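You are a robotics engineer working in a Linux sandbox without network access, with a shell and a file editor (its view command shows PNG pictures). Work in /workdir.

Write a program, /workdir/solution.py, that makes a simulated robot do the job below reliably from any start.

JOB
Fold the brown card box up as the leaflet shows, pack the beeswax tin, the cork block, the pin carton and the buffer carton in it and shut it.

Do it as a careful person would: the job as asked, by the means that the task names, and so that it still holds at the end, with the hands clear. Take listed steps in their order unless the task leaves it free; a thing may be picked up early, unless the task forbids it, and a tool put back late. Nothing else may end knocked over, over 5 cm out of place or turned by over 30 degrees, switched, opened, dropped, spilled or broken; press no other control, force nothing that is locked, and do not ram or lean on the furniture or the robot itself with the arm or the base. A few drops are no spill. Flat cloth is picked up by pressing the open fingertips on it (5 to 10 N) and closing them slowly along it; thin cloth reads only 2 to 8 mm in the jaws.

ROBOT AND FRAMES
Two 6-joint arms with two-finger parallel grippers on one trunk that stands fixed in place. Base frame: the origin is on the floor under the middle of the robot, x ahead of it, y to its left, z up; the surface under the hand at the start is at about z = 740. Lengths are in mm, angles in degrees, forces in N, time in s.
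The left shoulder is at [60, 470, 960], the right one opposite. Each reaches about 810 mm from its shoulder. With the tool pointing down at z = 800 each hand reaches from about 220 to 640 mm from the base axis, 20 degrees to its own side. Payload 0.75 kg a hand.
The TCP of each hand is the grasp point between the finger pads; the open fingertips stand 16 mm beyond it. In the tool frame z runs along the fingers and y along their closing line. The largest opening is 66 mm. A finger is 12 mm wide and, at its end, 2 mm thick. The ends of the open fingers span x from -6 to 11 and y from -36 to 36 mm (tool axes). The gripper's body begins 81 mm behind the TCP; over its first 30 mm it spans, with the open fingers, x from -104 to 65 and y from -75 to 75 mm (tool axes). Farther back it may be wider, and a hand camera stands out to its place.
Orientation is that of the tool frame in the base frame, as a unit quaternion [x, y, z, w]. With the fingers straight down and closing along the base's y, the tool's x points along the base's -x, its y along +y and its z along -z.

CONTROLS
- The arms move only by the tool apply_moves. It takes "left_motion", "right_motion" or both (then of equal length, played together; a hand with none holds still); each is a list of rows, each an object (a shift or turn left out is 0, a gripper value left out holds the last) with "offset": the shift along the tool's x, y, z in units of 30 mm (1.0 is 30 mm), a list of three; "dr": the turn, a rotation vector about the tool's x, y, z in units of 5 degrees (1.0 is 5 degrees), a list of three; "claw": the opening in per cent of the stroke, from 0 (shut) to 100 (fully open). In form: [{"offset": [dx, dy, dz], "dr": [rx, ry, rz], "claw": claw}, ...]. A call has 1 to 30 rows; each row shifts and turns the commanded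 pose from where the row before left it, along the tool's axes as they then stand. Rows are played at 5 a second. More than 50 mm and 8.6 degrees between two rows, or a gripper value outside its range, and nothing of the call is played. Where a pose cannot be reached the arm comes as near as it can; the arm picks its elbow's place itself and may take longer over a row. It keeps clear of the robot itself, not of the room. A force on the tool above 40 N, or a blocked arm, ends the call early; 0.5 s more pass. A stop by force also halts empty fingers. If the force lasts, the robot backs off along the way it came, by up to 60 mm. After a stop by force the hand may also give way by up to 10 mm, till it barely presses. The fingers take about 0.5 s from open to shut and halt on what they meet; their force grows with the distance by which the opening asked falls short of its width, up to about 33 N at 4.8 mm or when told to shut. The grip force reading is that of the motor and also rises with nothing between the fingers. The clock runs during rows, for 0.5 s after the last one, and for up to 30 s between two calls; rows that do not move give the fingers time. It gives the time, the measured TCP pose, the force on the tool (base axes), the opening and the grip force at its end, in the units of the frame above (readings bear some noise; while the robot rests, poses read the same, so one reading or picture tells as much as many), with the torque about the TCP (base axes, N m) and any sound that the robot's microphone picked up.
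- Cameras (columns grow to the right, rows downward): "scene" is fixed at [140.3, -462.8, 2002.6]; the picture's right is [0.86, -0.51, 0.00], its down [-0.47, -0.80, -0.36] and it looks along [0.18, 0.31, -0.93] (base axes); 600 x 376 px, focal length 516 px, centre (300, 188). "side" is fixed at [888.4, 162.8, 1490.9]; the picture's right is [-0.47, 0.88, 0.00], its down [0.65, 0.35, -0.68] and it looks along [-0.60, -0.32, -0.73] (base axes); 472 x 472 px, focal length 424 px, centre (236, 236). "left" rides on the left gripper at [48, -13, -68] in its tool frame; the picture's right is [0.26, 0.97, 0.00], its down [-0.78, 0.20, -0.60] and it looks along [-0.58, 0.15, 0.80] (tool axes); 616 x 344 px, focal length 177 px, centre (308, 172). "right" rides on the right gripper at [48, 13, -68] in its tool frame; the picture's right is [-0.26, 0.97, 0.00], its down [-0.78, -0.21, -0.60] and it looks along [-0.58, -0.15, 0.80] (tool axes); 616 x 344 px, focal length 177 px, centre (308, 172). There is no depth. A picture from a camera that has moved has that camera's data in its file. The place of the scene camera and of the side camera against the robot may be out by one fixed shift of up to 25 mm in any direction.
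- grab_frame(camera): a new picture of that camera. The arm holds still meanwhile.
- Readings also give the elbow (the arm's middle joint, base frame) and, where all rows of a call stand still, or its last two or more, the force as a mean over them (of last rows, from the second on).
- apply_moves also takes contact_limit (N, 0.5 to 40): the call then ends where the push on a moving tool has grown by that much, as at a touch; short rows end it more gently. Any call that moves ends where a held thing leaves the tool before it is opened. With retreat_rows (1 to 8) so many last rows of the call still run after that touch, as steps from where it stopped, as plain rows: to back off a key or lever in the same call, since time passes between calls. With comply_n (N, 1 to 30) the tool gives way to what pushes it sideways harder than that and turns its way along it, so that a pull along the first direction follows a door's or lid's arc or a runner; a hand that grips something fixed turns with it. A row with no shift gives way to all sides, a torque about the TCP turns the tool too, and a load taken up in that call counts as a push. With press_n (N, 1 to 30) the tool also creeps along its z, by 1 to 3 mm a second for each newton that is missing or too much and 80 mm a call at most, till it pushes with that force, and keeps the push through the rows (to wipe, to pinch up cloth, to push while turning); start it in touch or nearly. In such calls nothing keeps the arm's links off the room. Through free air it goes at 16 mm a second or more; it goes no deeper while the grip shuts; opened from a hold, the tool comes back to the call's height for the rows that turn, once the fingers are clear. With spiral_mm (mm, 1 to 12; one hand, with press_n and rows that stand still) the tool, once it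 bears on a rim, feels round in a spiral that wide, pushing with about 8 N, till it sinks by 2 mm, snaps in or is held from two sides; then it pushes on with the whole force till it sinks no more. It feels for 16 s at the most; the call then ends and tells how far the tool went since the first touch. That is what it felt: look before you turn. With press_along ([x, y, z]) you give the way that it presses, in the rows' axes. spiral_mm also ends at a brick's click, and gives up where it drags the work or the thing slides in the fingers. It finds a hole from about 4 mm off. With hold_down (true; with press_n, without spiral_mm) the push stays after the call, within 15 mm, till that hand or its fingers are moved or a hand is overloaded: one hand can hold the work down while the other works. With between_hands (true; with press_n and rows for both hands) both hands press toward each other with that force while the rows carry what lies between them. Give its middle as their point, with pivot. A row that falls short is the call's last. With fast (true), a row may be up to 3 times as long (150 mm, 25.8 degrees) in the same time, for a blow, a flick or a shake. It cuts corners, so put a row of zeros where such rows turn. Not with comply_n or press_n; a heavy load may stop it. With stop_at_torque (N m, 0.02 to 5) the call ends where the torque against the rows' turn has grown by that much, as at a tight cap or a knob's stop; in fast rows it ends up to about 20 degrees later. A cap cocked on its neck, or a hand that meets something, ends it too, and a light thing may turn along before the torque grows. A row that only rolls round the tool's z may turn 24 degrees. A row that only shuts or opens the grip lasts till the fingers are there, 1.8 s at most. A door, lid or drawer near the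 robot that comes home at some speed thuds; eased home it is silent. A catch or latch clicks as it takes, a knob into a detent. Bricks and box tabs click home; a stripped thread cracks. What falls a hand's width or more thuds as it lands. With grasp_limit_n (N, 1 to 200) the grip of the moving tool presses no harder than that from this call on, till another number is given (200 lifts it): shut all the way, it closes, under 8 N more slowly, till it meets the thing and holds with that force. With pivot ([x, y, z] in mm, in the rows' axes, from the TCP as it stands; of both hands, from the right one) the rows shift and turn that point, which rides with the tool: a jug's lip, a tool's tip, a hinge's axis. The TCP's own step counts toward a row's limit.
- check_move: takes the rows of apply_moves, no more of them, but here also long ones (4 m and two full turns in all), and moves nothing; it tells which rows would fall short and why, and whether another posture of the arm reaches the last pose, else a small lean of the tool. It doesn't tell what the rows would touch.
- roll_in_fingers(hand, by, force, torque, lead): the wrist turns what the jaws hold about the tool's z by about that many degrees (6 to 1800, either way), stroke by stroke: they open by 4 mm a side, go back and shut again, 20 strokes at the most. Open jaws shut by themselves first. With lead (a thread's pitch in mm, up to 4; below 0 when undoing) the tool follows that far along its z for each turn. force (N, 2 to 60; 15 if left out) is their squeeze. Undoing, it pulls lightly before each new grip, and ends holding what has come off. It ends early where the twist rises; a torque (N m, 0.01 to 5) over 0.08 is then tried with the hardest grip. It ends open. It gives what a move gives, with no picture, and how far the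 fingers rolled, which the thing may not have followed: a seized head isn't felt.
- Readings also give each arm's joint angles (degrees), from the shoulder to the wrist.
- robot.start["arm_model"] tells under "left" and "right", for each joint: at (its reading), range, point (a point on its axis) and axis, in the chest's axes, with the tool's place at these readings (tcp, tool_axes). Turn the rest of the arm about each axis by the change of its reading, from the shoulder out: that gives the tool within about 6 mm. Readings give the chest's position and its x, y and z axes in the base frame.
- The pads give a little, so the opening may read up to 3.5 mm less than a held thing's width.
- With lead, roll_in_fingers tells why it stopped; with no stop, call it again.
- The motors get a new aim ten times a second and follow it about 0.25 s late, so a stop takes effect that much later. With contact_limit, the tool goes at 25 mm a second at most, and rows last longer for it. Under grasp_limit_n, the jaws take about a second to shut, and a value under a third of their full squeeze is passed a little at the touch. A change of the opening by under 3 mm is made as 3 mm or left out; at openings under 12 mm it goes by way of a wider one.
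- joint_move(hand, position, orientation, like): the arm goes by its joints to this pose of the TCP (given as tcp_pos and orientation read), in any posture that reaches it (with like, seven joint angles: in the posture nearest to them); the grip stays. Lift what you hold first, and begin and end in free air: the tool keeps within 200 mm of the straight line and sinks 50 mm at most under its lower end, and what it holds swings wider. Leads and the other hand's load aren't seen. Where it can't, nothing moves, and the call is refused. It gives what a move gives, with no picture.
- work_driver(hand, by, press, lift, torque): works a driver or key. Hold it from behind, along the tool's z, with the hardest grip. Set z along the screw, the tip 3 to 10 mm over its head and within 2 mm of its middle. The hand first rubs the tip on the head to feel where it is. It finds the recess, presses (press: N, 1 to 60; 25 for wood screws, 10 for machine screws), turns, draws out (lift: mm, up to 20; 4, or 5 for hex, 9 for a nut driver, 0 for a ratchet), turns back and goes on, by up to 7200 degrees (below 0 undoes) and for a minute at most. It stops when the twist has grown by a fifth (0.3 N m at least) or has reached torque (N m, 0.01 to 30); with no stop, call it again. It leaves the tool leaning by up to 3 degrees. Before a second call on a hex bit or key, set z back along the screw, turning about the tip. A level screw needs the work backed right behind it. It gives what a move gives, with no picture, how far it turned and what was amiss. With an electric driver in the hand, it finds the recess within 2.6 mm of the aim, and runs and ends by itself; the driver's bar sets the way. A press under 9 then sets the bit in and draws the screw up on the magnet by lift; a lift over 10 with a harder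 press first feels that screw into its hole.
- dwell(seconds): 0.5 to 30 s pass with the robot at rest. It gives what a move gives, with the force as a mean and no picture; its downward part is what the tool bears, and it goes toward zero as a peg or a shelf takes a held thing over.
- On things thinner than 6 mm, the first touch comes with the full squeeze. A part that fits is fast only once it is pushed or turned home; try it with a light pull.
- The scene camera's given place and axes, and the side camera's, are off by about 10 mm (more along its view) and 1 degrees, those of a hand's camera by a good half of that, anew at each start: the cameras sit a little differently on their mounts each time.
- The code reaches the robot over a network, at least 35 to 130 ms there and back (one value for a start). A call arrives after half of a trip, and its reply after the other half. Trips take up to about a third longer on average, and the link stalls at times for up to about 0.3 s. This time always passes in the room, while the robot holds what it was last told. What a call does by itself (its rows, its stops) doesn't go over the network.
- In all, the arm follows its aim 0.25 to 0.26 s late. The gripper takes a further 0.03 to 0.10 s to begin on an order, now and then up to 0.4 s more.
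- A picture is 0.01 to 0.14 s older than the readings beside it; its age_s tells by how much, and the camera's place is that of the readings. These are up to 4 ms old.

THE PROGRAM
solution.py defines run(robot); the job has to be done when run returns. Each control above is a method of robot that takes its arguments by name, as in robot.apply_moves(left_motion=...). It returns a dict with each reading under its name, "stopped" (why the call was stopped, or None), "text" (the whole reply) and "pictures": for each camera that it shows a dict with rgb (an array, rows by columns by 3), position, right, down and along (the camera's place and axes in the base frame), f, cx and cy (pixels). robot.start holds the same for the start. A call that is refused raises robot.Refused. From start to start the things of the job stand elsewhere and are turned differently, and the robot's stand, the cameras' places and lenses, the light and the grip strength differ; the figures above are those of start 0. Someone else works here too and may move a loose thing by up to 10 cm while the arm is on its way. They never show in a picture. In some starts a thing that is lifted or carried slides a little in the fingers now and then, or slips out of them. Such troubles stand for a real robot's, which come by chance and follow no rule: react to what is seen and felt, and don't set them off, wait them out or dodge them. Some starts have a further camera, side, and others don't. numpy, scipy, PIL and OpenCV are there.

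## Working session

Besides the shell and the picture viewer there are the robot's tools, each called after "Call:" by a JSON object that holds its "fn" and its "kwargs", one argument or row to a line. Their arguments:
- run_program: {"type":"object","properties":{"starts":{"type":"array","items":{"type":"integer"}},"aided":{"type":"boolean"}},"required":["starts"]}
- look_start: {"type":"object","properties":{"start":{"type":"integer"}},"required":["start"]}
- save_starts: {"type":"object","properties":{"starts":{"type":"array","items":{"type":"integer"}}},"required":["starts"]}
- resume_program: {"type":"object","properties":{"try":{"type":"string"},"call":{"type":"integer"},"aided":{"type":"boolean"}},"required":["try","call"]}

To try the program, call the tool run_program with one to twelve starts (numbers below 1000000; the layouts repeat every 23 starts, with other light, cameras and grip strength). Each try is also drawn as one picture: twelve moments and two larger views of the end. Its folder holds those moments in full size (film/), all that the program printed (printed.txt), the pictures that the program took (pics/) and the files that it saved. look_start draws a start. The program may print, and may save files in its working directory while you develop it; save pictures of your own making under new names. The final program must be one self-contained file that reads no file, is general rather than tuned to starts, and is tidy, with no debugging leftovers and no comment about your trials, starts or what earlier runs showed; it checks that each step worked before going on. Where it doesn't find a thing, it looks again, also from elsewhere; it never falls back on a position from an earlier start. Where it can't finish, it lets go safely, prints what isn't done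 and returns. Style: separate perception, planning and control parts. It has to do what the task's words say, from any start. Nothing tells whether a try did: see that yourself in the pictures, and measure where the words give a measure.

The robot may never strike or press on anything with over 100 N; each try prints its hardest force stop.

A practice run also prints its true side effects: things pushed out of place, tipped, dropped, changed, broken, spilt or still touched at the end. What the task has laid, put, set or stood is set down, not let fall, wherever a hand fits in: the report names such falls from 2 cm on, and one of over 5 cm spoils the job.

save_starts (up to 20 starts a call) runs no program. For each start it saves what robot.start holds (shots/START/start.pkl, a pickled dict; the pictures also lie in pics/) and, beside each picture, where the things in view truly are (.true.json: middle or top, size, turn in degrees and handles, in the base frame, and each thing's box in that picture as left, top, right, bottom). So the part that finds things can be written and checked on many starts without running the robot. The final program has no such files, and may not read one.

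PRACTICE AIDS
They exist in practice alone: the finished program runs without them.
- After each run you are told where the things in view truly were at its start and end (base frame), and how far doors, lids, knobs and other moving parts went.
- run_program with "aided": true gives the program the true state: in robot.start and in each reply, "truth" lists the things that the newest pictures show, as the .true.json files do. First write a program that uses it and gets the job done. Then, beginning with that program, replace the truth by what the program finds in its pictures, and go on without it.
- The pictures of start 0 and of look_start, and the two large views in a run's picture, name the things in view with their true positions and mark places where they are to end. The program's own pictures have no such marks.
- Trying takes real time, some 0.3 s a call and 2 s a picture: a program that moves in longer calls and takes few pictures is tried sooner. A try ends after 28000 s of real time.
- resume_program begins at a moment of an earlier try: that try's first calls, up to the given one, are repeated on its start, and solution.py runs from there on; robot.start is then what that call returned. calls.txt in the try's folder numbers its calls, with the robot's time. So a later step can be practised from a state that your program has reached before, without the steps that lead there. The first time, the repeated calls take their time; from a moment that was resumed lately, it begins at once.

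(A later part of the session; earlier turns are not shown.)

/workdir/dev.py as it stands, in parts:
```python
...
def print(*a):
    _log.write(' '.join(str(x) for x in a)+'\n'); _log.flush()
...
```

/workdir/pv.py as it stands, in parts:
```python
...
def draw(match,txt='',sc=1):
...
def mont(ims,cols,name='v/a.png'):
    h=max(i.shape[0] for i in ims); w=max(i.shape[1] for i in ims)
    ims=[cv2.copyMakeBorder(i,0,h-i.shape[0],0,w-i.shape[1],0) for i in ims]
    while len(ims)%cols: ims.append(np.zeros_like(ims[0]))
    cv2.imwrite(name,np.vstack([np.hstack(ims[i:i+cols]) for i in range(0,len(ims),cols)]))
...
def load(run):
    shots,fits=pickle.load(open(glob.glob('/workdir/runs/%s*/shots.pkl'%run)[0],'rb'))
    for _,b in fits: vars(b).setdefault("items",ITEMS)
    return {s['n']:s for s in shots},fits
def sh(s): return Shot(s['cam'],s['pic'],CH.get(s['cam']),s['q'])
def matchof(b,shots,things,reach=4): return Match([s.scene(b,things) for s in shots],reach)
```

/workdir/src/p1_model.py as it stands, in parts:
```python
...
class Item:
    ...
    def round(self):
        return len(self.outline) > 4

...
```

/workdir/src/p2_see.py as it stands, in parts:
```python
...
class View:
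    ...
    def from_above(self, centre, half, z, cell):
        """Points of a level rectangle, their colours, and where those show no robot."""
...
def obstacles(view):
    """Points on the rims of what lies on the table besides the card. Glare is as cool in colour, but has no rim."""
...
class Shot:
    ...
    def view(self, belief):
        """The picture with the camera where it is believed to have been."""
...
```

Call:
{"fn": "run_program", "kwargs": {
  "starts": [115005,115028,115051,115006,115029,115052],
  "aided": true
}}

```text
start 115005: the program ran to its end; ended at 56 s after 36 calls; force stops 0; side effects: none; picture: runs/107_start115005/film.png
truly, at the start (base frame, mm): brown card box middle [261.0, -46.0, 741.0], turned -99.0 degrees; beeswax tin middle [409.0, 264.0, 758.0], turned -3.0 degrees; brown card box inside top [263.0, -46.0, 743.0], turned -99.0 degrees; cork block middle [404.0, 181.0, 758.0], turned 5.0 degrees; pin carton middle [439.0, -376.0, 758.0], turned -120.0 degrees; buffer carton middle [364.0, -340.0, 758.0], turned -109.0 degrees; brown card box right back ear middle [322.0, -185.0, 741.0], turned to 0.0 degrees (shut 90.0, open 0.0); brown card box right lid wing middle [404.0, -188.0, 741.0], turned to 0.0 degrees (shut 90.0, open 0.0); brown card box right side middle [241.0, -173.0, 741.0], turned to 0.0 degrees (shut 90.0, open 0.0); brown card box left side middle [281.0, 80.0, 741.0], turned to 0.0 degrees (shut 90.0, open 0.0); brown card box lid middle [420.0, -72.0, 741.0], turned to -0.0 degrees (shut 90.0, open 0.0); brown card box back wall middle [343.0, -59.0, 741.0], turned to -0.0 degrees (shut 90.0, open 0.0); brown card box left front ear middle [197.0, 94.0, 741.0], turned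 to -0.0 degrees (shut 90.0, open 0.0); spare goods board middle [396.0, -355.0, 744.0], turned -115.0 degrees; brown card box left back ear middle [363.0, 67.0, 741.0], turned to 0.0 degrees (shut 90.0, open 0.0); brown card box lid flap middle [493.0, -83.0, 741.0], turned to 0.0 degrees (shut 90.0, open 0.0)
truly, at the end (base frame, mm): brown card box middle [327.0, -47.0, 742.0], turned -89.0 degrees; beeswax tin middle [409.0, 264.0, 758.0], turned -3.0 degrees; brown card box inside top [328.0, -47.0, 743.0], turned -89.0 degrees; cork block middle [404.0, 181.0, 758.0], turned 5.0 degrees; pin carton middle [439.0, -376.0, 758.0], turned -120.0 degrees; buffer carton middle [364.0, -340.0, 758.0], turned -109.0 degrees; brown card box left side middle [324.0, 81.0, 742.0], turned to 0.2 degrees (shut 90.0, open 0.0); brown card box right side middle [329.0, -175.0, 742.0], turned to 0.2 degrees (shut 90.0, open 0.0); brown card box left back ear middle [407.0, 82.0, 742.0], turned to 0.3 degrees (shut 90.0, open 0.0); brown card box right back ear middle [411.0, -174.0, 742.0], turned to 0.2 degrees (shut 90.0, open 0.0); brown card box left front ear middle [239.0, 79.0, 742.0], turned to -0.0 degrees (shut 90.0, open 0.0); brown card box back wall middle [410.0, -46.0, 741.0], turned to -0.0 degrees (shut 90.0, open 0.0); brown card box left lid wing middle [489.0, 73.0, 742.0], turned to 0.3 degrees (shut 90.0, open 0.0); brown card box right lid wing middle [492.0, -162.0, 742.0], turned to 0.3 degrees (shut 90.0, open 0.0); finish goods board middle [407.0, 216.0, 744.0], turned -3.0 degrees; brown card box front wall middle [243.0, -49.0, 742.0], turned to 0.0 degrees (shut 90.0, open 0.0)
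truly, parts that move: brown card box right back ear turns from 90 (shut) to 0 (open) degrees: 0 at the start, 0 to 0.2 on the way, 0.2 at the end; brown card box right lid wing turns from 90 (shut) to 0 (open) degrees: 0 at the start, 0 to 0.3 on the way, 0.3 at the end; brown card box right side turns from 90 (shut) to 0 (open) degrees: 0 at the start, 0 to 0.2 on the way, 0.2 at the end; brown card box left side turns from 90 (shut) to 0 (open) degrees: 0 at the start, 0 to 0.2 on the way, 0.2 at the end; brown card box lid turns from 90 (shut) to 0 (open) degrees: -0 at the start, -0 to 0.1 on the way, 0 at the end; brown card box back wall turns from 90 (shut) to 0 (open) degrees: -0 at the start, -0 to 0.1 on the way, -0 at the end; brown card box left front ear turns from 90 (shut) to 0 (open) degrees: -0 at the start, -0 to -0 on the way, -0 at the end; brown card box left back ear turns from 90 (shut) to 0 (open) degrees: 0 at the start, 0 to 0.3 on the way, 0.3 at the end

start 115028: the program ran to its end; ended at 55 s after 36 calls; force stops 0; side effects: none; picture: runs/107_start115028/film.png
truly, at the start (base frame, mm): brown card box middle [261.0, -46.0, 741.0], turned -99.0 degrees; beeswax tin middle [409.0, 264.0, 758.0], turned -3.0 degrees; brown card box inside top [263.0, -46.0, 743.0], turned -99.0 degrees; cork block middle [404.0, 181.0, 758.0], turned 5.0 degrees; pin carton middle [439.0, -376.0, 758.0], turned -120.0 degrees; buffer carton middle [364.0, -340.0, 758.0], turned -109.0 degrees; brown card box right back ear middle [322.0, -185.0, 741.0], turned to 0.0 degrees (shut 90.0, open 0.0); brown card box right lid wing middle [404.0, -188.0, 741.0], turned to 0.0 degrees (shut 90.0, open 0.0); brown card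 box left back ear middle [363.0, 67.0, 741.0], turned to 0.0 degrees (shut 90.0, open 0.0); brown card box right side middle [241.0, -173.0, 741.0], turned to 0.0 degrees (shut 90.0, open 0.0); brown card box left side middle [281.0, 80.0, 741.0], turned to 0.0 degrees (shut 90.0, open 0.0); spare goods board middle [396.0, -355.0, 744.0], turned -115.0 degrees; brown card box left lid wing middle [441.0, 44.0, 741.0], turned to 0.0 degrees (shut 90.0, open 0.0); brown card box back wall middle [343.0, -59.0, 741.0], turned to -0.0 degrees (shut 90.0, open 0.0); finish goods board middle [407.0, 216.0, 744.0], turned -3.0 degrees; brown card box lid middle [420.0, -72.0, 741.0], turned to -0.0 degrees (shut 90.0, open 0.0)
truly, at the end (base frame, mm): brown card box middle [332.0, -46.0, 741.0], turned -90.0 degrees; beeswax tin middle [409.0, 264.0, 758.0], turned -3.0 degrees; brown card box inside top [333.0, -46.0, 743.0], turned -90.0 degrees; cork block middle [404.0, 181.0, 758.0], turned 5.0 degrees; pin carton middle [439.0, -376.0, 758.0], turned -120.0 degrees; buffer carton middle [364.0, -340.0, 758.0], turned -109.0 degrees; brown card box left side middle [331.0, 82.0, 742.0], turned to 0.1 degrees (shut 90.0, open 0.0); brown card box right side middle [332.0, -174.0, 742.0], turned to 0.1 degrees (shut 90.0, open 0.0); brown card box left back ear middle [413.0, 82.0, 742.0], turned to 0.1 degrees (shut 90.0, open 0.0); brown card box right back ear middle [415.0, -174.0, 742.0], turned to 0.2 degrees (shut 90.0, open 0.0); brown card box left front ear middle [246.0, 81.0, 742.0], turned to -0.0 degrees (shut 90.0, open 0.0); brown card box back wall middle [415.0, -46.0, 741.0], turned to -0.0 degrees (shut 90.0, open 0.0); brown card box left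 lid wing middle [495.0, 73.0, 742.0], turned to 0.0 degrees (shut 90.0, open 0.0); brown card box right lid wing middle [496.0, -163.0, 742.0], turned to 0.1 degrees (shut 90.0, open 0.0); finish goods board middle [407.0, 216.0, 744.0], turned -3.0 degrees; brown card box front wall middle [248.0, -47.0, 742.0], turned to 0.0 degrees (shut 90.0, open 0.0)
truly, parts that move: brown card box right back ear turns from 90 (shut) to 0 (open) degrees: 0 at the start, 0 to 0.2 on the way, 0.2 at the end; brown card box right lid wing turns from 90 (shut) to 0 (open) degrees: 0 at the start, 0 to 0.1 on the way, 0.1 at the end; brown card box left back ear turns from 90 (shut) to 0 (open) degrees: 0 at the start, 0 to 0.1 on the way, 0.1 at the end; brown card box right side turns from 90 (shut) to 0 (open) degrees: 0 at the start, 0 to 0.1 on the way, 0.1 at the end; brown card box left side turns from 90 (shut) to 0 (open) degrees: 0 at the start, 0 to 0.1 on the way, 0.1 at the end; brown card box left lid wing turns from 90 (shut) to 0 (open) degrees: 0 at the start, 0 to 0 on the way, 0 at the end; brown card box back wall turns from 90 (shut) to 0 (open) degrees: -0 at the start, -0 to 0.1 on the way, -0 at the end; brown card box lid turns from 90 (shut) to 0 (open) degrees: -0 at the start, -0 to 0.2 on the way, 0.1 at the end

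start 115051: the program ran to its end; ended at 53 s after 35 calls; force stops 0; side effects: none; picture: runs/107_start115051/film.png
truly, at the start (base frame, mm): brown card box middle [261.0, -46.0, 741.0], turned -99.0 degrees; beeswax tin middle [409.0, 264.0, 758.0], turned -3.0 degrees; brown card box inside top [263.0, -46.0, 743.0], turned -99.0 degrees; cork block middle [404.0, 181.0, 758.0], turned 5.0 degrees; pin carton middle [439.0, -376.0, 758.0], turned -120.0 degrees; buffer carton middle [364.0, -340.0, 758.0], turned -109.0 degrees; brown card box left back ear middle [363.0, 67.0, 741.0], turned to 0.0 degrees (shut 90.0, open 0.0); finish goods board middle [407.0, 216.0, 744.0], turned -3.0 degrees; brown card box left lid wing middle [441.0, 44.0, 741.0], turned to 0.0 degrees (shut 90.0, open 0.0); brown card box left side middle [281.0, 80.0, 741.0], turned to 0.0 degrees (shut 90.0, open 0.0); brown card box back wall middle [343.0, -59.0, 741.0], turned to -0.0 degrees (shut 90.0, open 0.0); brown card box lid middle [420.0, -72.0, 741.0], turned to -0.0 degrees (shut 90.0, open 0.0); brown card box left front ear middle [197.0, 94.0, 741.0], turned to -0.0 degrees (shut 90.0, open 0.0); brown card box lid flap middle [493.0, -83.0, 741.0], turned to 0.0 degrees (shut 90.0, open 0.0); brown card box right back ear middle [322.0, -185.0, 741.0], turned to 0.0 degrees (shut 90.0, open 0.0); brown card box right lid wing middle [404.0, -188.0, 741.0], turned to 0.0 degrees (shut 90.0, open 0.0)
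truly, at the end (base frame, mm): brown card box middle [329.0, -41.0, 742.0], turned -89.0 degrees; beeswax tin middle [409.0, 264.0, 758.0], turned -3.0 degrees; brown card box inside top [330.0, -41.0, 743.0], turned -89.0 degrees; cork block middle [404.0, 181.0, 758.0], turned 5.0 degrees; pin carton middle [439.0, -376.0, 758.0], turned -120.0 degrees; buffer carton middle [364.0, -340.0, 758.0], turned -109.0 degrees; brown card box left side middle [327.0, 88.0, 742.0], turned to 0.1 degrees (shut 90.0, open 0.0); brown card box right side middle [330.0, -169.0, 742.0], turned to 1.0 degrees (shut 90.0, open 0.0); brown card box left back ear middle [410.0, 88.0, 742.0], turned to 0.4 degrees (shut 90.0, open 0.0); brown card box right back ear middle [413.0, -168.0, 742.0], turned to 0.7 degrees (shut 90.0, open 0.0); brown card box left front ear middle [242.0, 86.0, 742.0], turned to -0.0 degrees (shut 90.0, open 0.0); brown card box right front ear middle [245.0, -169.0, 742.0], turned to -0.0 degrees (shut 90.0, open 0.0); brown card box back wall middle [412.0, -40.0, 741.0], turned to 0.0 degrees (shut 90.0, open 0.0); brown card box left lid wing middle [492.0, 79.0, 742.0], turned to 0.0 degrees (shut 90.0, open 0.0); brown card box right lid wing middle [494.0, -157.0, 742.0], turned to 0.3 degrees (shut 90.0, open 0.0); finish goods board middle [407.0, 216.0, 744.0], turned -3.0 degrees
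truly, parts that move: brown card box left back ear turns from 90 (shut) to 0 (open) degrees: 0 at the start, 0 to 0.4 on the way, 0.4 at the end; brown card box left lid wing turns from 90 (shut) to 0 (open) degrees: 0 at the start, 0 to 0 on the way, 0 at the end; brown card box left side turns from 90 (shut) to 0 (open) degrees: 0 at the start, 0 to 0.1 on the way, 0.1 at the end; brown card box back wall turns from 90 (shut) to 0 (open) degrees: -0 at the start, -0 to 0.1 on the way, 0 at the end; brown card box lid turns from 90 (shut) to 0 (open) degrees: -0 at the start, -0 to 0.2 on the way, 0.2 at the end; brown card box left front ear turns from 90 (shut) to 0 (open) degrees: -0 at the start, -0 to -0 on the way, -0 at the end; brown card box lid flap turns from 90 (shut) to 0 (open) degrees: 0 at the start, 0 to 0 on the way, 0 at the end; brown card box right back ear turns from 90 (shut) to 0 (open) degrees: 0 at the start, 0 to 0.7 on the way, 0.7 at the end

start 115006: the program ran to its end; ended at 59 s after 37 calls; force stops 0; side effects: none; picture: runs/107_start115006/film.png
truly, at the start (base frame, mm): brown card box middle [269.0, -83.0, 741.0], turned -101.0 degrees; beeswax tin middle [417.0, 142.0, 758.0], turned -144.0 degrees; brown card box inside top [271.0, -83.0, 743.0], turned -101.0 degrees; cork block middle [368.0, 209.0, 758.0], turned -136.0 degrees; pin carton middle [347.0, -349.0, 758.0], turned -49.0 degrees; buffer carton middle [290.0, -409.0, 758.0], turned -38.0 degrees; brown card box left back ear middle [374.0, 27.0, 741.0], turned to 0.0 degrees (shut 90.0, open 0.0); brown card box left side middle [293.0, 43.0, 741.0], turned to 0.0 degrees (shut 90.0, open 0.0); spare goods board middle [314.0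, -383.0, 744.0], turned -44.0 degrees; brown card box left lid wing middle [452.0, 2.0, 741.0], turned to 0.0 degrees (shut 90.0, open 0.0); brown card box back wall middle [351.0, -99.0, 741.0], turned to -0.0 degrees (shut 90.0, open 0.0); brown card box left front ear middle [209.0, 58.0, 741.0], turned to -0.0 degrees (shut 90.0, open 0.0); brown card box lid middle [428.0, -113.0, 741.0], turned to -0.0 degrees (shut 90.0, open 0.0); finish goods board middle [389.0, 181.0, 744.0], turned -144.0 degrees; brown card box right lid wing middle [408.0, -229.0, 741.0], turned to 0.0 degrees (shut 90.0, open 0.0); brown card box right back ear middle [327.0, -224.0, 741.0], turned to 0.0 degrees (shut 90.0, open 0.0)
truly, at the end (base frame, mm): brown card box middle [335.0, -70.0, 742.0], turned -95.0 degrees; beeswax tin middle [418.0, 144.0, 758.0], turned -143.0 degrees; brown card box inside top [337.0, -70.0, 743.0], turned -95.0 degrees; cork block middle [368.0, 210.0, 758.0], turned -135.0 degrees; pin carton middle [347.0, -349.0, 758.0], turned -49.0 degrees; buffer carton middle [290.0, -409.0, 758.0], turned -38.0 degrees; brown card box left side middle [346.0, 57.0, 742.0], turned to 0.2 degrees (shut 90.0, open 0.0); brown card box right side middle [324.0, -198.0, 742.0], turned to 0.2 degrees (shut 90.0, open 0.0); brown card box right back ear middle [406.0, -205.0, 742.0], turned to 0.3 degrees (shut 90.0, open 0.0); brown card box left back ear middle [429.0, 50.0, 742.0], turned to 0.2 degrees (shut 90.0, open 0.0); brown card box back wall middle [418.0, -78.0, 741.0], turned to -0.0 degrees (shut 90.0, open 0.0); brown card box left front ear middle [261.0, 65.0, 742.0], turned to -0.0 degrees (shut 90.0, open 0.0); finish goods board middle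 [389.0, 182.0, 744.0], turned -143.0 degrees; brown card box right lid wing middle [488.0, -202.0, 742.0], turned to 0.1 degrees (shut 90.0, open 0.0); brown card box right front ear middle [239.0, -190.0, 742.0], turned to -0.0 degrees (shut 90.0, open 0.0); brown card box left lid wing middle [509.0, 32.0, 742.0], turned to 0.2 degrees (shut 90.0, open 0.0)
truly, parts that move: brown card box left back ear turns from 90 (shut) to 0 (open) degrees: 0 at the start, 0 to 0.2 on the way, 0.2 at the end; brown card box left side turns from 90 (shut) to 0 (open) degrees: 0 at the start, 0 to 0.2 on the way, 0.2 at the end; brown card box left lid wing turns from 90 (shut) to 0 (open) degrees: 0 at the start, 0 to 0.2 on the way, 0.2 at the end; brown card box back wall turns from 90 (shut) to 0 (open) degrees: -0 at the start, -0 to 0.1 on the way, -0 at the end; brown card box left front ear turns from 90 (shut) to 0 (open) degrees: -0 at the start, -0 to -0 on the way, -0 at the end; brown card box lid turns from 90 (shut) to 0 (open) degrees: -0 at the start, -0 to 0.1 on the way, 0.1 at the end; brown card box right lid wing turns from 90 (shut) to 0 (open) degrees: 0 at the start, 0 to 0.1 on the way, 0.1 at the end; brown card box right back ear turns from 90 (shut) to 0 (open) degrees: 0 at the start, 0 to 0.3 on the way, 0.3 at the end

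start 115029: the program ran to its end; ended at 56 s after 36 calls; force stops 0; side effects: none; picture: runs/107_start115029/film.png
truly, at the start (base frame, mm): brown card box middle [269.0, -83.0, 741.0], turned -101.0 degrees; beeswax tin middle [417.0, 142.0, 758.0], turned -144.0 degrees; brown card box inside top [271.0, -84.0, 743.0], turned -101.0 degrees; cork block middle [368.0, 209.0, 758.0], turned -136.0 degrees; pin carton middle [347.0, -349.0, 758.0], turned -49.0 degrees; buffer carton middle [290.0, -409.0, 758.0], turned -38.0 degrees; brown card box left back ear middle [374.0, 27.0, 741.0], turned to 0.0 degrees (shut 90.0, open 0.0); brown card box left side middle [293.0, 43.0, 741.0], turned to 0.0 degrees (shut 90.0, open 0.0); brown card box right lid wing middle [408.0, -229.0, 741.0], turned to 0.0 degrees (shut 90.0, open 0.0); finish goods board middle [389.0, 181.0, 744.0], turned -144.0 degrees; brown card box left lid wing middle [452.0, 2.0, 741.0], turned to 0.0 degrees (shut 90.0, open 0.0); brown card box right back ear middle [327.0, -224.0, 741.0], turned to 0.0 degrees (shut 90.0, open 0.0); brown card box left front ear middle [209.0, 58.0, 741.0], turned to -0.0 degrees (shut 90.0, open 0.0); spare goods board middle [314.0, -384.0, 744.0], turned -44.0 degrees; brown card box back wall middle [351.0, -99.0, 741.0], turned to -0.0 degrees (shut 90.0, open 0.0); brown card box lid flap middle [500.0, -127.0, 741.0], turned to 0.0 degrees (shut 90.0, open 0.0)
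truly, at the end (base frame, mm): brown card box middle [360.0, -52.0, 741.0], turned -93.0 degrees; beeswax tin middle [436.0, 164.0, 758.0], turned -134.0 degrees; brown card box inside top [362.0, -52.0, 743.0], turned -93.0 degrees; cork block middle [377.0, 221.0, 758.0], turned -125.0 degrees; pin carton middle [347.0, -349.0, 758.0], turned -49.0 degrees; buffer carton middle [290.0, -409.0, 758.0], turned -38.0 degrees; brown card box left side middle [367.0, 76.0, 742.0], turned to 0.7 degrees (shut 90.0, open 0.0); brown card box right side middle [353.0, -180.0, 742.0], turned to 0.1 degrees (shut 90.0, open 0.0); brown card box right back ear middle [435.0, -185.0, 742.0], turned to 0.1 degrees (shut 90.0, open 0.0); brown card box left front ear middle [282.0, 80.0, 742.0], turned to 0.0 degrees (shut 90.0, open 0.0); brown card box left back ear middle [450.0, 71.0, 742.0], turned to 0.2 degrees (shut 90.0, open 0.0); brown card box right front ear middle [268.0, -175.0, 742.0], turned to -0.0 degrees (shut 90.0, open 0.0); brown card box back wall middle [443.0, -57.0, 742.0], turned to 0.0 degrees (shut 90.0, open 0.0); brown card box front wall middle [277.0, -48.0, 742.0], turned to 0.1 degrees (shut 90.0, open 0.0); finish goods board middle [402.0, 198.0, 744.0], turned -133.0 degrees; brown card box right lid wing middle [517.0, -179.0, 742.0], turned to 0.2 degrees (shut 90.0, open 0.0)
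truly, parts that move: brown card box left back ear turns from 90 (shut) to 0 (open) degrees: 0 at the start, 0 to 0.2 on the way, 0.2 at the end; brown card box left side turns from 90 (shut) to 0 (open) degrees: 0 at the start, 0 to 0.7 on the way, 0.7 at the end; brown card box right lid wing turns from 90 (shut) to 0 (open) degrees: 0 at the start, 0 to 0.2 on the way, 0.2 at the end; brown card box left lid wing turns from 90 (shut) to 0 (open) degrees: 0 at the start, 0 to 0.1 on the way, 0.1 at the end; brown card box right back ear turns from 90 (shut) to 0 (open) degrees: 0 at the start, 0 to 0.1 on the way, 0.1 at the end; brown card box left front ear turns from 90 (shut) to 0 (open) degrees: -0 at the start, -0 to -0 on the way, 0 at the end; brown card box back wall turns from 90 (shut) to 0 (open) degrees: -0 at the start, -0 to 0.1 on the way, 0 at the end; brown card box lid flap turns from 90 (shut) to 0 (open) degrees: 0 at the start, 0 to 0 on the way, 0 at the end

start 115052: the program ran to its end; ended at 83 s after 55 calls; force stops 1, the hardest at 40 N; side effects: none; picture: runs/107_start115052/film.png
truly, at the start (base frame, mm): brown card box middle [269.0, -83.0, 741.0], turned -101.0 degrees; beeswax tin middle [417.0, 142.0, 758.0], turned -144.0 degrees; brown card box inside top [271.0, -83.0, 743.0], turned -101.0 degrees; cork block middle [368.0, 209.0, 758.0], turned -136.0 degrees; pin carton middle [347.0, -349.0, 758.0], turned -49.0 degrees; buffer carton middle [290.0, -409.0, 758.0], turned -38.0 degrees; brown card box left back ear middle [374.0, 27.0, 741.0], turned to 0.0 degrees (shut 90.0, open 0.0); spare goods board middle [314.0, -383.0, 744.0], turned -44.0 degrees; brown card box left side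 middle [293.0, 43.0, 741.0], turned to 0.0 degrees (shut 90.0, open 0.0); brown card box left lid wing middle [452.0, 2.0, 741.0], turned to 0.0 degrees (shut 90.0, open 0.0); brown card box back wall middle [351.0, -99.0, 741.0], turned to -0.0 degrees (shut 90.0, open 0.0); brown card box left front ear middle [209.0, 58.0, 741.0], turned to -0.0 degrees (shut 90.0, open 0.0); brown card box lid middle [428.0, -113.0, 741.0], turned to -0.0 degrees (shut 90.0, open 0.0); finish goods board middle [389.0, 181.0, 744.0], turned -144.0 degrees; brown card box right lid wing middle [408.0, -229.0, 741.0], turned to 0.0 degrees (shut 90.0, open 0.0); brown card box front wall middle [187.0, -68.0, 741.0], turned to -0.0 degrees (shut 90.0, open 0.0)
truly, at the end (base frame, mm): brown card box middle [337.0, -77.0, 742.0], turned -94.0 degrees; beeswax tin middle [417.0, 142.0, 758.0], turned -144.0 degrees; brown card box inside top [338.0, -77.0, 743.0], turned -94.0 degrees; cork block middle [368.0, 209.0, 758.0], turned -136.0 degrees; pin carton middle [347.0, -349.0, 758.0], turned -49.0 degrees; buffer carton middle [290.0, -409.0, 758.0], turned -38.0 degrees; brown card box left side middle [346.0, 51.0, 742.0], turned to 0.2 degrees (shut 90.0, open 0.0); brown card box right side middle [327.0, -204.0, 742.0], turned to 0.6 degrees (shut 90.0, open 0.0); brown card box right back ear middle [410.0, -210.0, 742.0], turned to 0.5 degrees (shut 90.0, open 0.0); brown card box left back ear middle [428.0, 45.0, 742.0], turned to 0.3 degrees (shut 90.0, open 0.0); brown card box back wall middle [420.0, -83.0, 742.0], turned to 0.1 degrees (shut 90.0, open 0.0); brown card box left front ear middle [261.0, 57.0, 742.0], turned to -0.0 degrees (shut 90.0, open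 0.0); finish goods board middle [389.0, 181.0, 744.0], turned -144.0 degrees; brown card box right front ear middle [242.0, -198.0, 742.0], turned to -0.0 degrees (shut 90.0, open 0.0); brown card box right lid wing middle [492.0, -206.0, 742.0], turned to 0.1 degrees (shut 90.0, open 0.0); brown card box left lid wing middle [509.0, 29.0, 742.0], turned to 0.1 degrees (shut 90.0, open 0.0)
truly, parts that move: brown card box left back ear turns from 90 (shut) to 0 (open) degrees: 0 at the start, 0 to 0.3 on the way, 0.3 at the end; brown card box left side turns from 90 (shut) to 0 (open) degrees: 0 at the start, 0 to 0.2 on the way, 0.2 at the end; brown card box left lid wing turns from 90 (shut) to 0 (open) degrees: 0 at the start, 0 to 0.1 on the way, 0.1 at the end; brown card box back wall turns from 90 (shut) to 0 (open) degrees: -0 at the start, -0 to 0.2 on the way, 0.1 at the end; brown card box left front ear turns from 90 (shut) to 0 (open) degrees: -0 at the start, -0 to -0 on the way, -0 at the end; brown card box lid turns from 90 (shut) to 0 (open) degrees: -0 at the start, -0.1 to 0.1 on the way, -0.1 at the end; brown card box right lid wing turns from 90 (shut) to 0 (open) degrees: 0 at the start, 0 to 0.1 on the way, 0.1 at the end; brown card box front wall turns from 90 (shut) to 0 (open) degrees: -0 at the start, -0 to -0 on the way, -0 at the end
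```

```bash
cd /workdir; sed -n 8,60p runs/107_start115029/log.txt | grep -v "pic " | cut -c1-170;  sed -n 12,32p runs/107_start115052/log.txt | grep -v "pic " | cut -c1-200
```

```text
#6 hover:122 L(71.6,138.3,170.6) e(-0.3,-2.4,-4.4) P(-2,3,2)  |  
#7 hover:122 R(75.0,-139.4,173.6) e(0.5,-0.1,-1.4) P(-2,0,0)  |  
  fit 27 0.48 214 base (242,-77,-5) off(-27.4,6.0,6.2)  
== 1 calibrate @ 9 t=22 real=16 (340,-40,0)
#10 approach:37 L(81.3,87.3,77.4) e(1.3,-0.7,-0.6) P(1,-3,-1) R(79.4,-88.4,77.5) e(-0.6,-0.4,-0.5) P(-2,1,-2)  |  
  gl 40 0.47 189 base (241,-79,-5) off(-27.8,3.8,5.8)  
#13 slide:123 L(80.6,86.0,18.2) e(0.6,-2.0,1.2) P(0,0,-1) R(79.9,-88.2,16.7) e(-0.1,-0.2,-0.3) P(0,0,-2)  |  
#14 slide:125 L(76.3,90.3,1.4) e(-3.7,2.3,-1.6) P(1,-1,-12) R(76.9,-90.5,1.8) e(-3.1,-2.5,-1.2) P(3,3,-16)  |  
#15 slide:125 L(74.9,92.1,1.6) e(-1.5,1.8,0.2) P(-4,5,-1) R(76.8,-90.2,2.2) e(-0.1,0.3,0.4) P(0,0,-6)  |  
#16 slide:128 L(81.9,103.2,1.7) e(-3.4,1.7,0.0) P(-2,5,-3) R(91.2,-80.1,2.5) e(0.8,0.6,0.2) P(3,1,-4)  | box=280,-76,-9 
#17 slide:128 L(93.7,109.3,1.5) e(-2.5,0.6,-0.1) P(4,-2,-9) R(103.7,-74.7,2.1) e(0.4,0.0,-0.4) P(4,2,-4)  | box=292,-73,-8 
#18 slide:128 L(101.4,113.7,1.6) e(-5.6,-1.9,0.1) P(7,-1,-10) R(116.4,-69.2,1.8) e(0.5,-0.7,-0.3) P(5,3,-7)  | box=302,-70,-7 
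#19 slide:128 L(112.6,119.5,1.8) e(-5.4,-2.3,0.2) P(5,-1,-10) R(129.6,-62.7,1.7) e(1.0,-1.1,-0.1) P(7,6,-10)  | box=314,-67,-6 
#20 slide:128 L(122.0,125.3,2.0) e(-6.8,-2.6,0.1) P(6,-1,-11) R(143.2,-55.7,1.6) e(1.9,-1.0,-0.1) P(5,4,-10)  | box=325,-63,-5 beeswax=420,148,758/y-142 cork=369,214,758/
#21 slide:128 L(132.4,130.4,1.9) e(-7.4,-3.7,-0.1) P(5,-1,-10) R(155.7,-49.9,1.7) e(1.7,-2.1,0.0) P(5,5,-10)  | box=337,-60,-4 beeswax=425,153,758/y-139 cork=371,216,758/
#22 slide:128 L(143.7,136.6,1.8) e(-6.9,-3.8,-0.1) P(7,-1,-9) R(167.6,-43.2,1.3) e(1.0,-2.2,-0.3) P(7,5,-10)  | box=348,-56,-4 beeswax=431,158,758/y-137 cork=374,219,758/
#23 slide:128 L(154.8,142.7,1.7) e(-6.7,-4.0,-0.1) P(7,-3,-12) R(180.8,-35.7,1.3) e(1.6,-1.7,-0.0) P(8,6,-12)  | box=360,-52,-3 beeswax=436,164,758/y-134 cork=377,221,758
#24 lift:33 L(160.3,146.3,87.9) e(-1.2,-0.3,-2.1) P(-1,0,2) R(179.4,-32.3,90.1) e(0.1,1.7,0.1) P(-1,0,2)  |  
#25 hover:118 L(18.6,140.8,173.7) e(-1.4,0.8,-1.3) P(-4,4,1) R(21.4,-140.4,175.5) e(1.4,-0.4,0.5) P(-4,-2,0)  |  
  FIT 54 0.47 267 base (334,-46,2) off(-25.6,6.1,5.0)  
#28 calibrate:212 L(9.8,115.9,74.8) e(0.1,1.2,-0.2) P(0,1,-2) R(1.8,-115.7,74.6) e(0.2,-0.6,-0.4) P(-1,0,-1)  |  
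  fit 37 0.46 192 base (334,-45,1) off(-26.0,7.3,4.5)  
#31 calibrate:212 L(-5.0,114.3,74.7) e(1.0,0.2,-0.3) P(4,-4,-1) R(-11.4,-115.5,74.3) e(0.6,0.4,-0.7) P(4,2,-1)  |  
#34 calibrate:212 L(37.3,114.2,73.6) e(-1.6,1.3,-1.4) P(-2,5,2) R(32.1,-117.1,75.5) e(-0.8,-0.1,0.5) P(-1,-3,3)  |  
  fit 42 0.50 187 base (335,-42,0) off(-25.4,9.6,3.4)  
== 2 fold the left side up @ 36 t=56 real=49 
  fit 76 0.62 233 base (271,-83,-11) off(2.2,-0.3,0.0)  
== 1 calibrate @ 9 t=23 real=17 (331,-80,-4)
#10 approach:37 L(81.5,87.0,76.8) e(1.5,-1.0,-1.2) P(3,-3,-1) R(79.5,-89.4,77.7) e(-0.5,-1.4,-0.3) P(0,-1,-1)  |  
  gl 72 0.63 192 base (267,-85,-11) off(-1.8,-2.4,0.1)  
#13 slide:123 L(79.9,89.2,16.4) e(-0.1,1.2,-0.6) P(-1,1,-0) R(78.5,-86.0,16.6) e(-1.5,2.0,-0.4) P(-1,0,-2)  |  
#14 slide:125 L(77.5,89.8,2.5) e(-2.5,1.8,-0.5) P(2,-3,-12) R(76.3,-90.0,2.6) e(-3.7,-2.0,-0.4) P(3,6,-18)  |  
#15 slide:125 L(77.1,89.7,2.8) e(-0.4,-0.1,0.3) P(-5,4,-2) R(76.1,-90.2,3.0) e(-0.3,-0.2,0.4) P(-3,-3,-3)  |  
#16 slide:128 L(85.6,96.4,3.0) e(-1.0,0.9,0.2) P(5,-2,-7) R(87.9,-83.1,2.5) e(-0.2,1.3,-0.5) P(5,4,-10)  | box=279,-80,-10 
#17 slide:128 L(91.1,100.3,2.8) e(-1.3,2.0,-0.2) P(5,-2,-8) R(96.8,-79.1,2.5) e(0.1,2.0,-0.0) P(7,5,-12)  | box=286,-79,-9 
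#18 slide:128 L(97.3,102.1,3.0) e(-1.1,0.8,0.2) P(6,-1,-9) R(105.6,-77.5,2.7) e(0.3,0.5,0.3) P(5,2,-8)  | box=294,-79,-8 
#19 slide:128 L(99.5,103.1,3.0) e(-4.7,-1.3,0.0) P(1,-1,-3) R(108.9,-74.8,3.9) e(-4.9,0.3,1.1) P(-1,-1,1)  | box=297,-79,-8 stopped in row 2 (right hand): the force on the tool passed its limit at 40 
  PRINT Interrupted: stopped in row 2 (right hand): the force on the tool passed its limit at 40 N (the readings are from after the stop); the commanded pose is now the me
#20 let_go:65 R(109.7,-95.5,54.8) e(-0.1,-3.7,-1.4) P(-2,-3,2)  |  
#21 lift:33 R(111.7,-96.4,150.0) e(1.8,-4.6,-0.0) P(0,-1,3)  |  
#22 let_go:65 L(98.6,121.7,53.4) e(-0.3,2.0,-2.1) P(-5,4,2)  |  
#23 lift:33 L(99.7,120.4,148.3) e(0.8,0.7,-1.7) P(0,1,3)  |  
#24 hover:118 L(9.9,142.8,171.6) e(-0.3,1.8,-3.4) P(-3,4,0) R(29.1,-142.7,173.3) e(-0.7,-4.5,-1.7) P(-1,0,3)  |  
#25 hover:122 L(10.1,142.5,172.4) e(-0.1,1.5,-2.6) P(2,-1,1)  |  
#26 hover:122 R(29.6,-140.9,174.8) e(-0.1,-2.7,-0.2) P(1,-1,2)  |  
```

```bash
cd /workdir; sed -n 1,10p runs/107_start115029/log.txt | cut -c1-170; cat > t28.py <<'E'
from pv import *
shots,fits=load(sys.argv[1]); ks=sorted(shots)[:3]; S=[sh(shots[k]) for k in ks]
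for n,b in fits[:2]: print(n,b['box'],*[b[k] for k in b.slots if 'mount' in k or 'joints' in k])
ims=draw(matchof(fits[0][1],S[:1],['box']))+draw(matchof(fits[1][1],S[1:],['box']))
mont(ims,2)
E
python3 t28.py 107_start115029
```

```text
== 0 find the blank @ 0 t=0 real=0 
#1 park:111 L(319.3,648.5,266.7) e(59.3,-31.5,6.7) P(-3,-2,-1) R(260.4,-679.8,261.4) e(0.4,0.2,1.4) P(-3,1,-0)  | box=269,-83,-11 beeswax=417,142,758/y-144 cork=368,209,7
#2 park:111 L(258.1,679.2,260.9) e(-1.9,-0.8,0.9) P(-2,-3,-1) R(260.3,-679.8,261.4) e(0.3,0.2,1.4) P(-3,2,-1)  |  
#3 first_loo:196 pic scene |  
  fit -1 0.23 63 base (247,-53,-1) off(-22.1,29.6,10.5)  
#4 hover:118 L(130.9,213.9,184.9) e(59.1,73.2,9.9) P(3,-2,1) R(75.8,-139.7,174.3) e(1.4,-0.4,-0.7) P(1,0,-1)  |  
#5 hover:118 L(71.8,137.9,170.7) e(-0.0,-2.8,-4.3) P(2,-2,-0) R(76.0,-139.5,174.1) e(1.6,-0.2,-0.9) P(0,-1,-1)  |  
#6 hover:122 L(71.6,138.3,170.6) e(-0.3,-2.4,-4.4) P(-2,3,2)  |  
#7 hover:122 R(75.0,-139.4,173.6) e(0.5,-0.1,-1.4) P(-2,0,0)  |  
#8 hand_shot:125 pic left |  
3 [246.9 -53.4  -0.5] [-1.1 -1.   0.7  0.1 -0.1 -0.1] [0. 0. 0. 0. 0. 0.] [0. 0. 0. 0. 0. 0.] [0. 0. 0. 0. 0. 0.] [0. 0. 0. 0. 0. 0.]
9 [241.6 -77.   -4.8] [ 2.2  8.2 -5.5 -0.6  0.3  1.1] [-1.1 -0.3  0.   1.   0.2  0.9] [ 3.9  3.2  2.9 -0.2  0.1 -0.1] [ 2.5  0.6 -0.2 -2.1  2.2 -4.2] [-1.9 -0.9  2.8  0.6  0.1 -0. ]
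```

View /workdir/v/a.png

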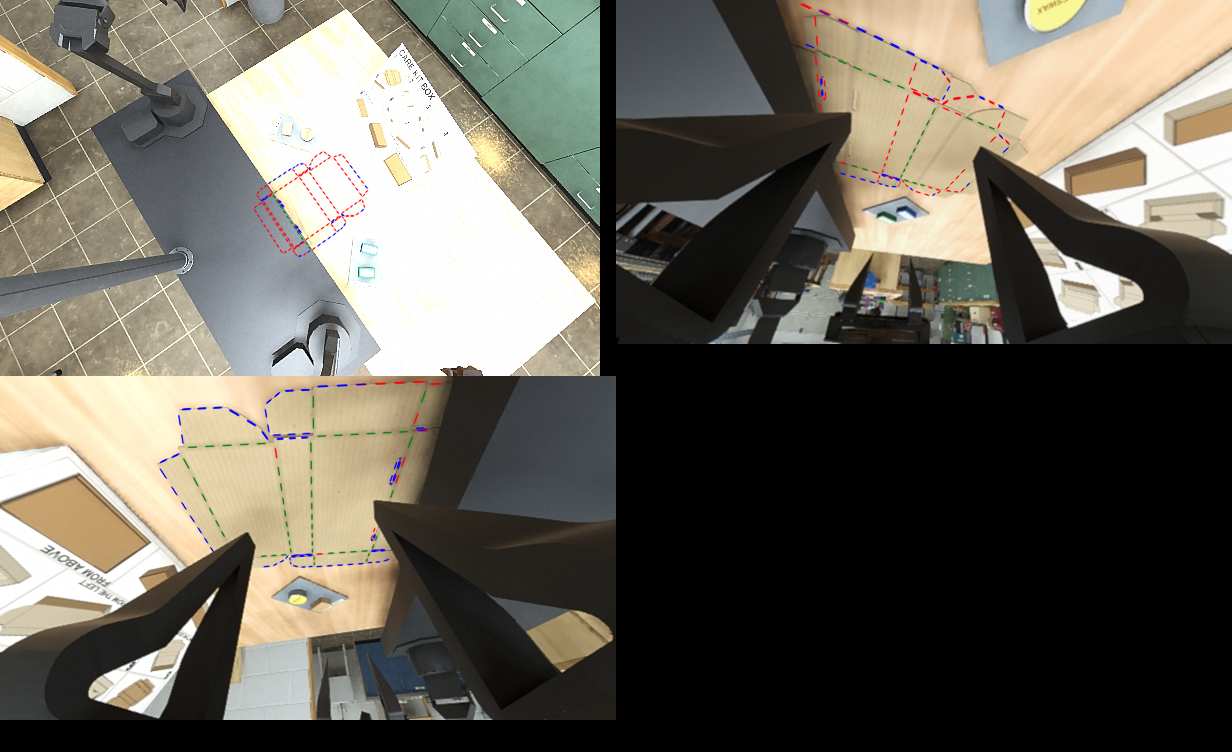

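```bash
cd /workdir; cat > t29.py <<'E'
from pv import *
from PIL import Image
R={}
for d in sorted(glob.glob('runs/*_start*'))[::-1]:
    start=int(d.split('start')[1])
    if start in R or int(d[5:8])<68 or not glob.glob(d+'/pics/00[2-6]_scene.png'): continue
    o=[]
    for cam in ('scene','left','right'):
        fs=sorted(glob.glob(d+'/pics/*_%s.png'%cam))[1:]
        st=[]
        for f in fs[::3]:
            im=np.array(Image.open(f).convert('RGB')).astype(float); w=np.log(im[...,0]+10)-np.log(im[...,2]+10); br=im[...,0]>np.percentile(im[...,0],65)
            st.append(((im[...,1]>250).mean(),np.percentile(im[...,1],85),np.median(w[br]),f))
        o.append(st)
    R[start]=o
for i,cam in enumerate(('scene','left','right')):
    x=sorted((max(o[i]),s) for s,o in R.items() if o[i]); print(cam,len(x),'clip',[(s,round(m[0],2),m[3][-13:-9]) for m,s in x[-6:]])
    x=sorted((np.median([v[1] for v in o[i]]),s) for s,o in R.items() if o[i]); print('  bright',[(s,int(m)) for m,s in x[:4]+x[len(x)//2:][:1]+x[-4:]])
    x=sorted((np.median([v[2] for v in o[i]]),s) for s,o in R.items() if o[i]); print('  warm',[(s,round(m,2)) for m,s in x[:5]+x[len(x)//2:][:1]+x[-4:]])
E
python3 t29.py | sed 's/np.float64//g'
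```

```text
scene 85 clip [(58, (0.06), '004_'), (6, (0.06), '004_'), (63, (0.08), '003_'), (639973, (0.08), '004_'), (10, (0.12), '004_'), (115029, (0.32), '004_')]
  bright [(65, 169), (630400, 173), (39, 174), (57, 176), (50, 199), (63, 241), (639973, 242), (10, 245), (115029, 255)]
  warm [(115029, (0.0)), (72845, (0.15)), (10, (0.25)), (87502, (0.28)), (63, (0.28)), (55, (0.39)), (4601, (0.49)), (230005, (0.5)), (65, (0.62)), (764945, (0.65))]
left 85 clip [(24, (0.15), '/027'), (39, (0.15), '/458'), (13, (0.16), '/164'), (63, (0.17), '/473'), (2300, (0.18), '/160'), (25, (0.25), '/291')]
  bright [(50, 179), (115052, 181), (6, 185), (16, 185), (4601, 204), (9202, 226), (2300, 227), (39, 233), (63, 235)]
  warm [(48, (0.27)), (63, (0.27)), (62, (0.27)), (58, (0.27)), (53, (0.28)), (16, (0.35)), (21, (0.48)), (764945, (0.48)), (65, (0.51)), (54, (0.52))]
right 85 clip [(25, (0.2), '456_'), (9202, (0.22), '428_'), (24, (0.22), '028_'), (13, (0.22), '105_'), (11, (0.26), '009_'), (115006, (0.27), '011_')]
  bright [(54, 168), (68, 180), (22, 181), (39, 182), (44, 209), (13, 243), (4, 243), (11, 251), (115006, 253)]
  warm [(87502, (0.17)), (59, (0.2)), (13, (0.21)), (36, (0.24)), (58, (0.24)), (63, (0.34)), (54, (0.44)), (23003, (0.45)), (65, (0.46)), (807812, (0.46))]
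```

```bash
cd /workdir; cat > t30.py <<'E'
from pv import *
from p4_plan import *
ims=[]
for run in sys.argv[1:]:
    shots,fits=load(run); n,b=fits[1]; ks=[k for k in sorted(shots) if k<=n and shots[k]['cam']!='scene'][-2:]
    for k in ks:
        v=sh(shots[k]).view(b); pts,col,free=v.from_above((470,-50),(270,400),TABLE+BOARD/2,3.0); ob=obstacles(v)
        im=np.clip(col,0,255).astype(np.uint8)[...,::-1].copy(); im[~free]//=3
        for p in ob: im[min(int((p[1]+450)/3+.5),266),max(int((p[0]-200)/3+.5),0)]=(0,0,255)
        im=np.ascontiguousarray(im.transpose(1,0,2)[::-1,::-1]); cv2.putText(im,run[9:],(3,174),0,0.35,(0,255,0),1); ims.append(im)
mont(ims,4)
E
python3 t30.py 107_start115006 107_start115052 105_start72845 105_start639973 105_start87502 105_start764945
```

```text
(no output)
```

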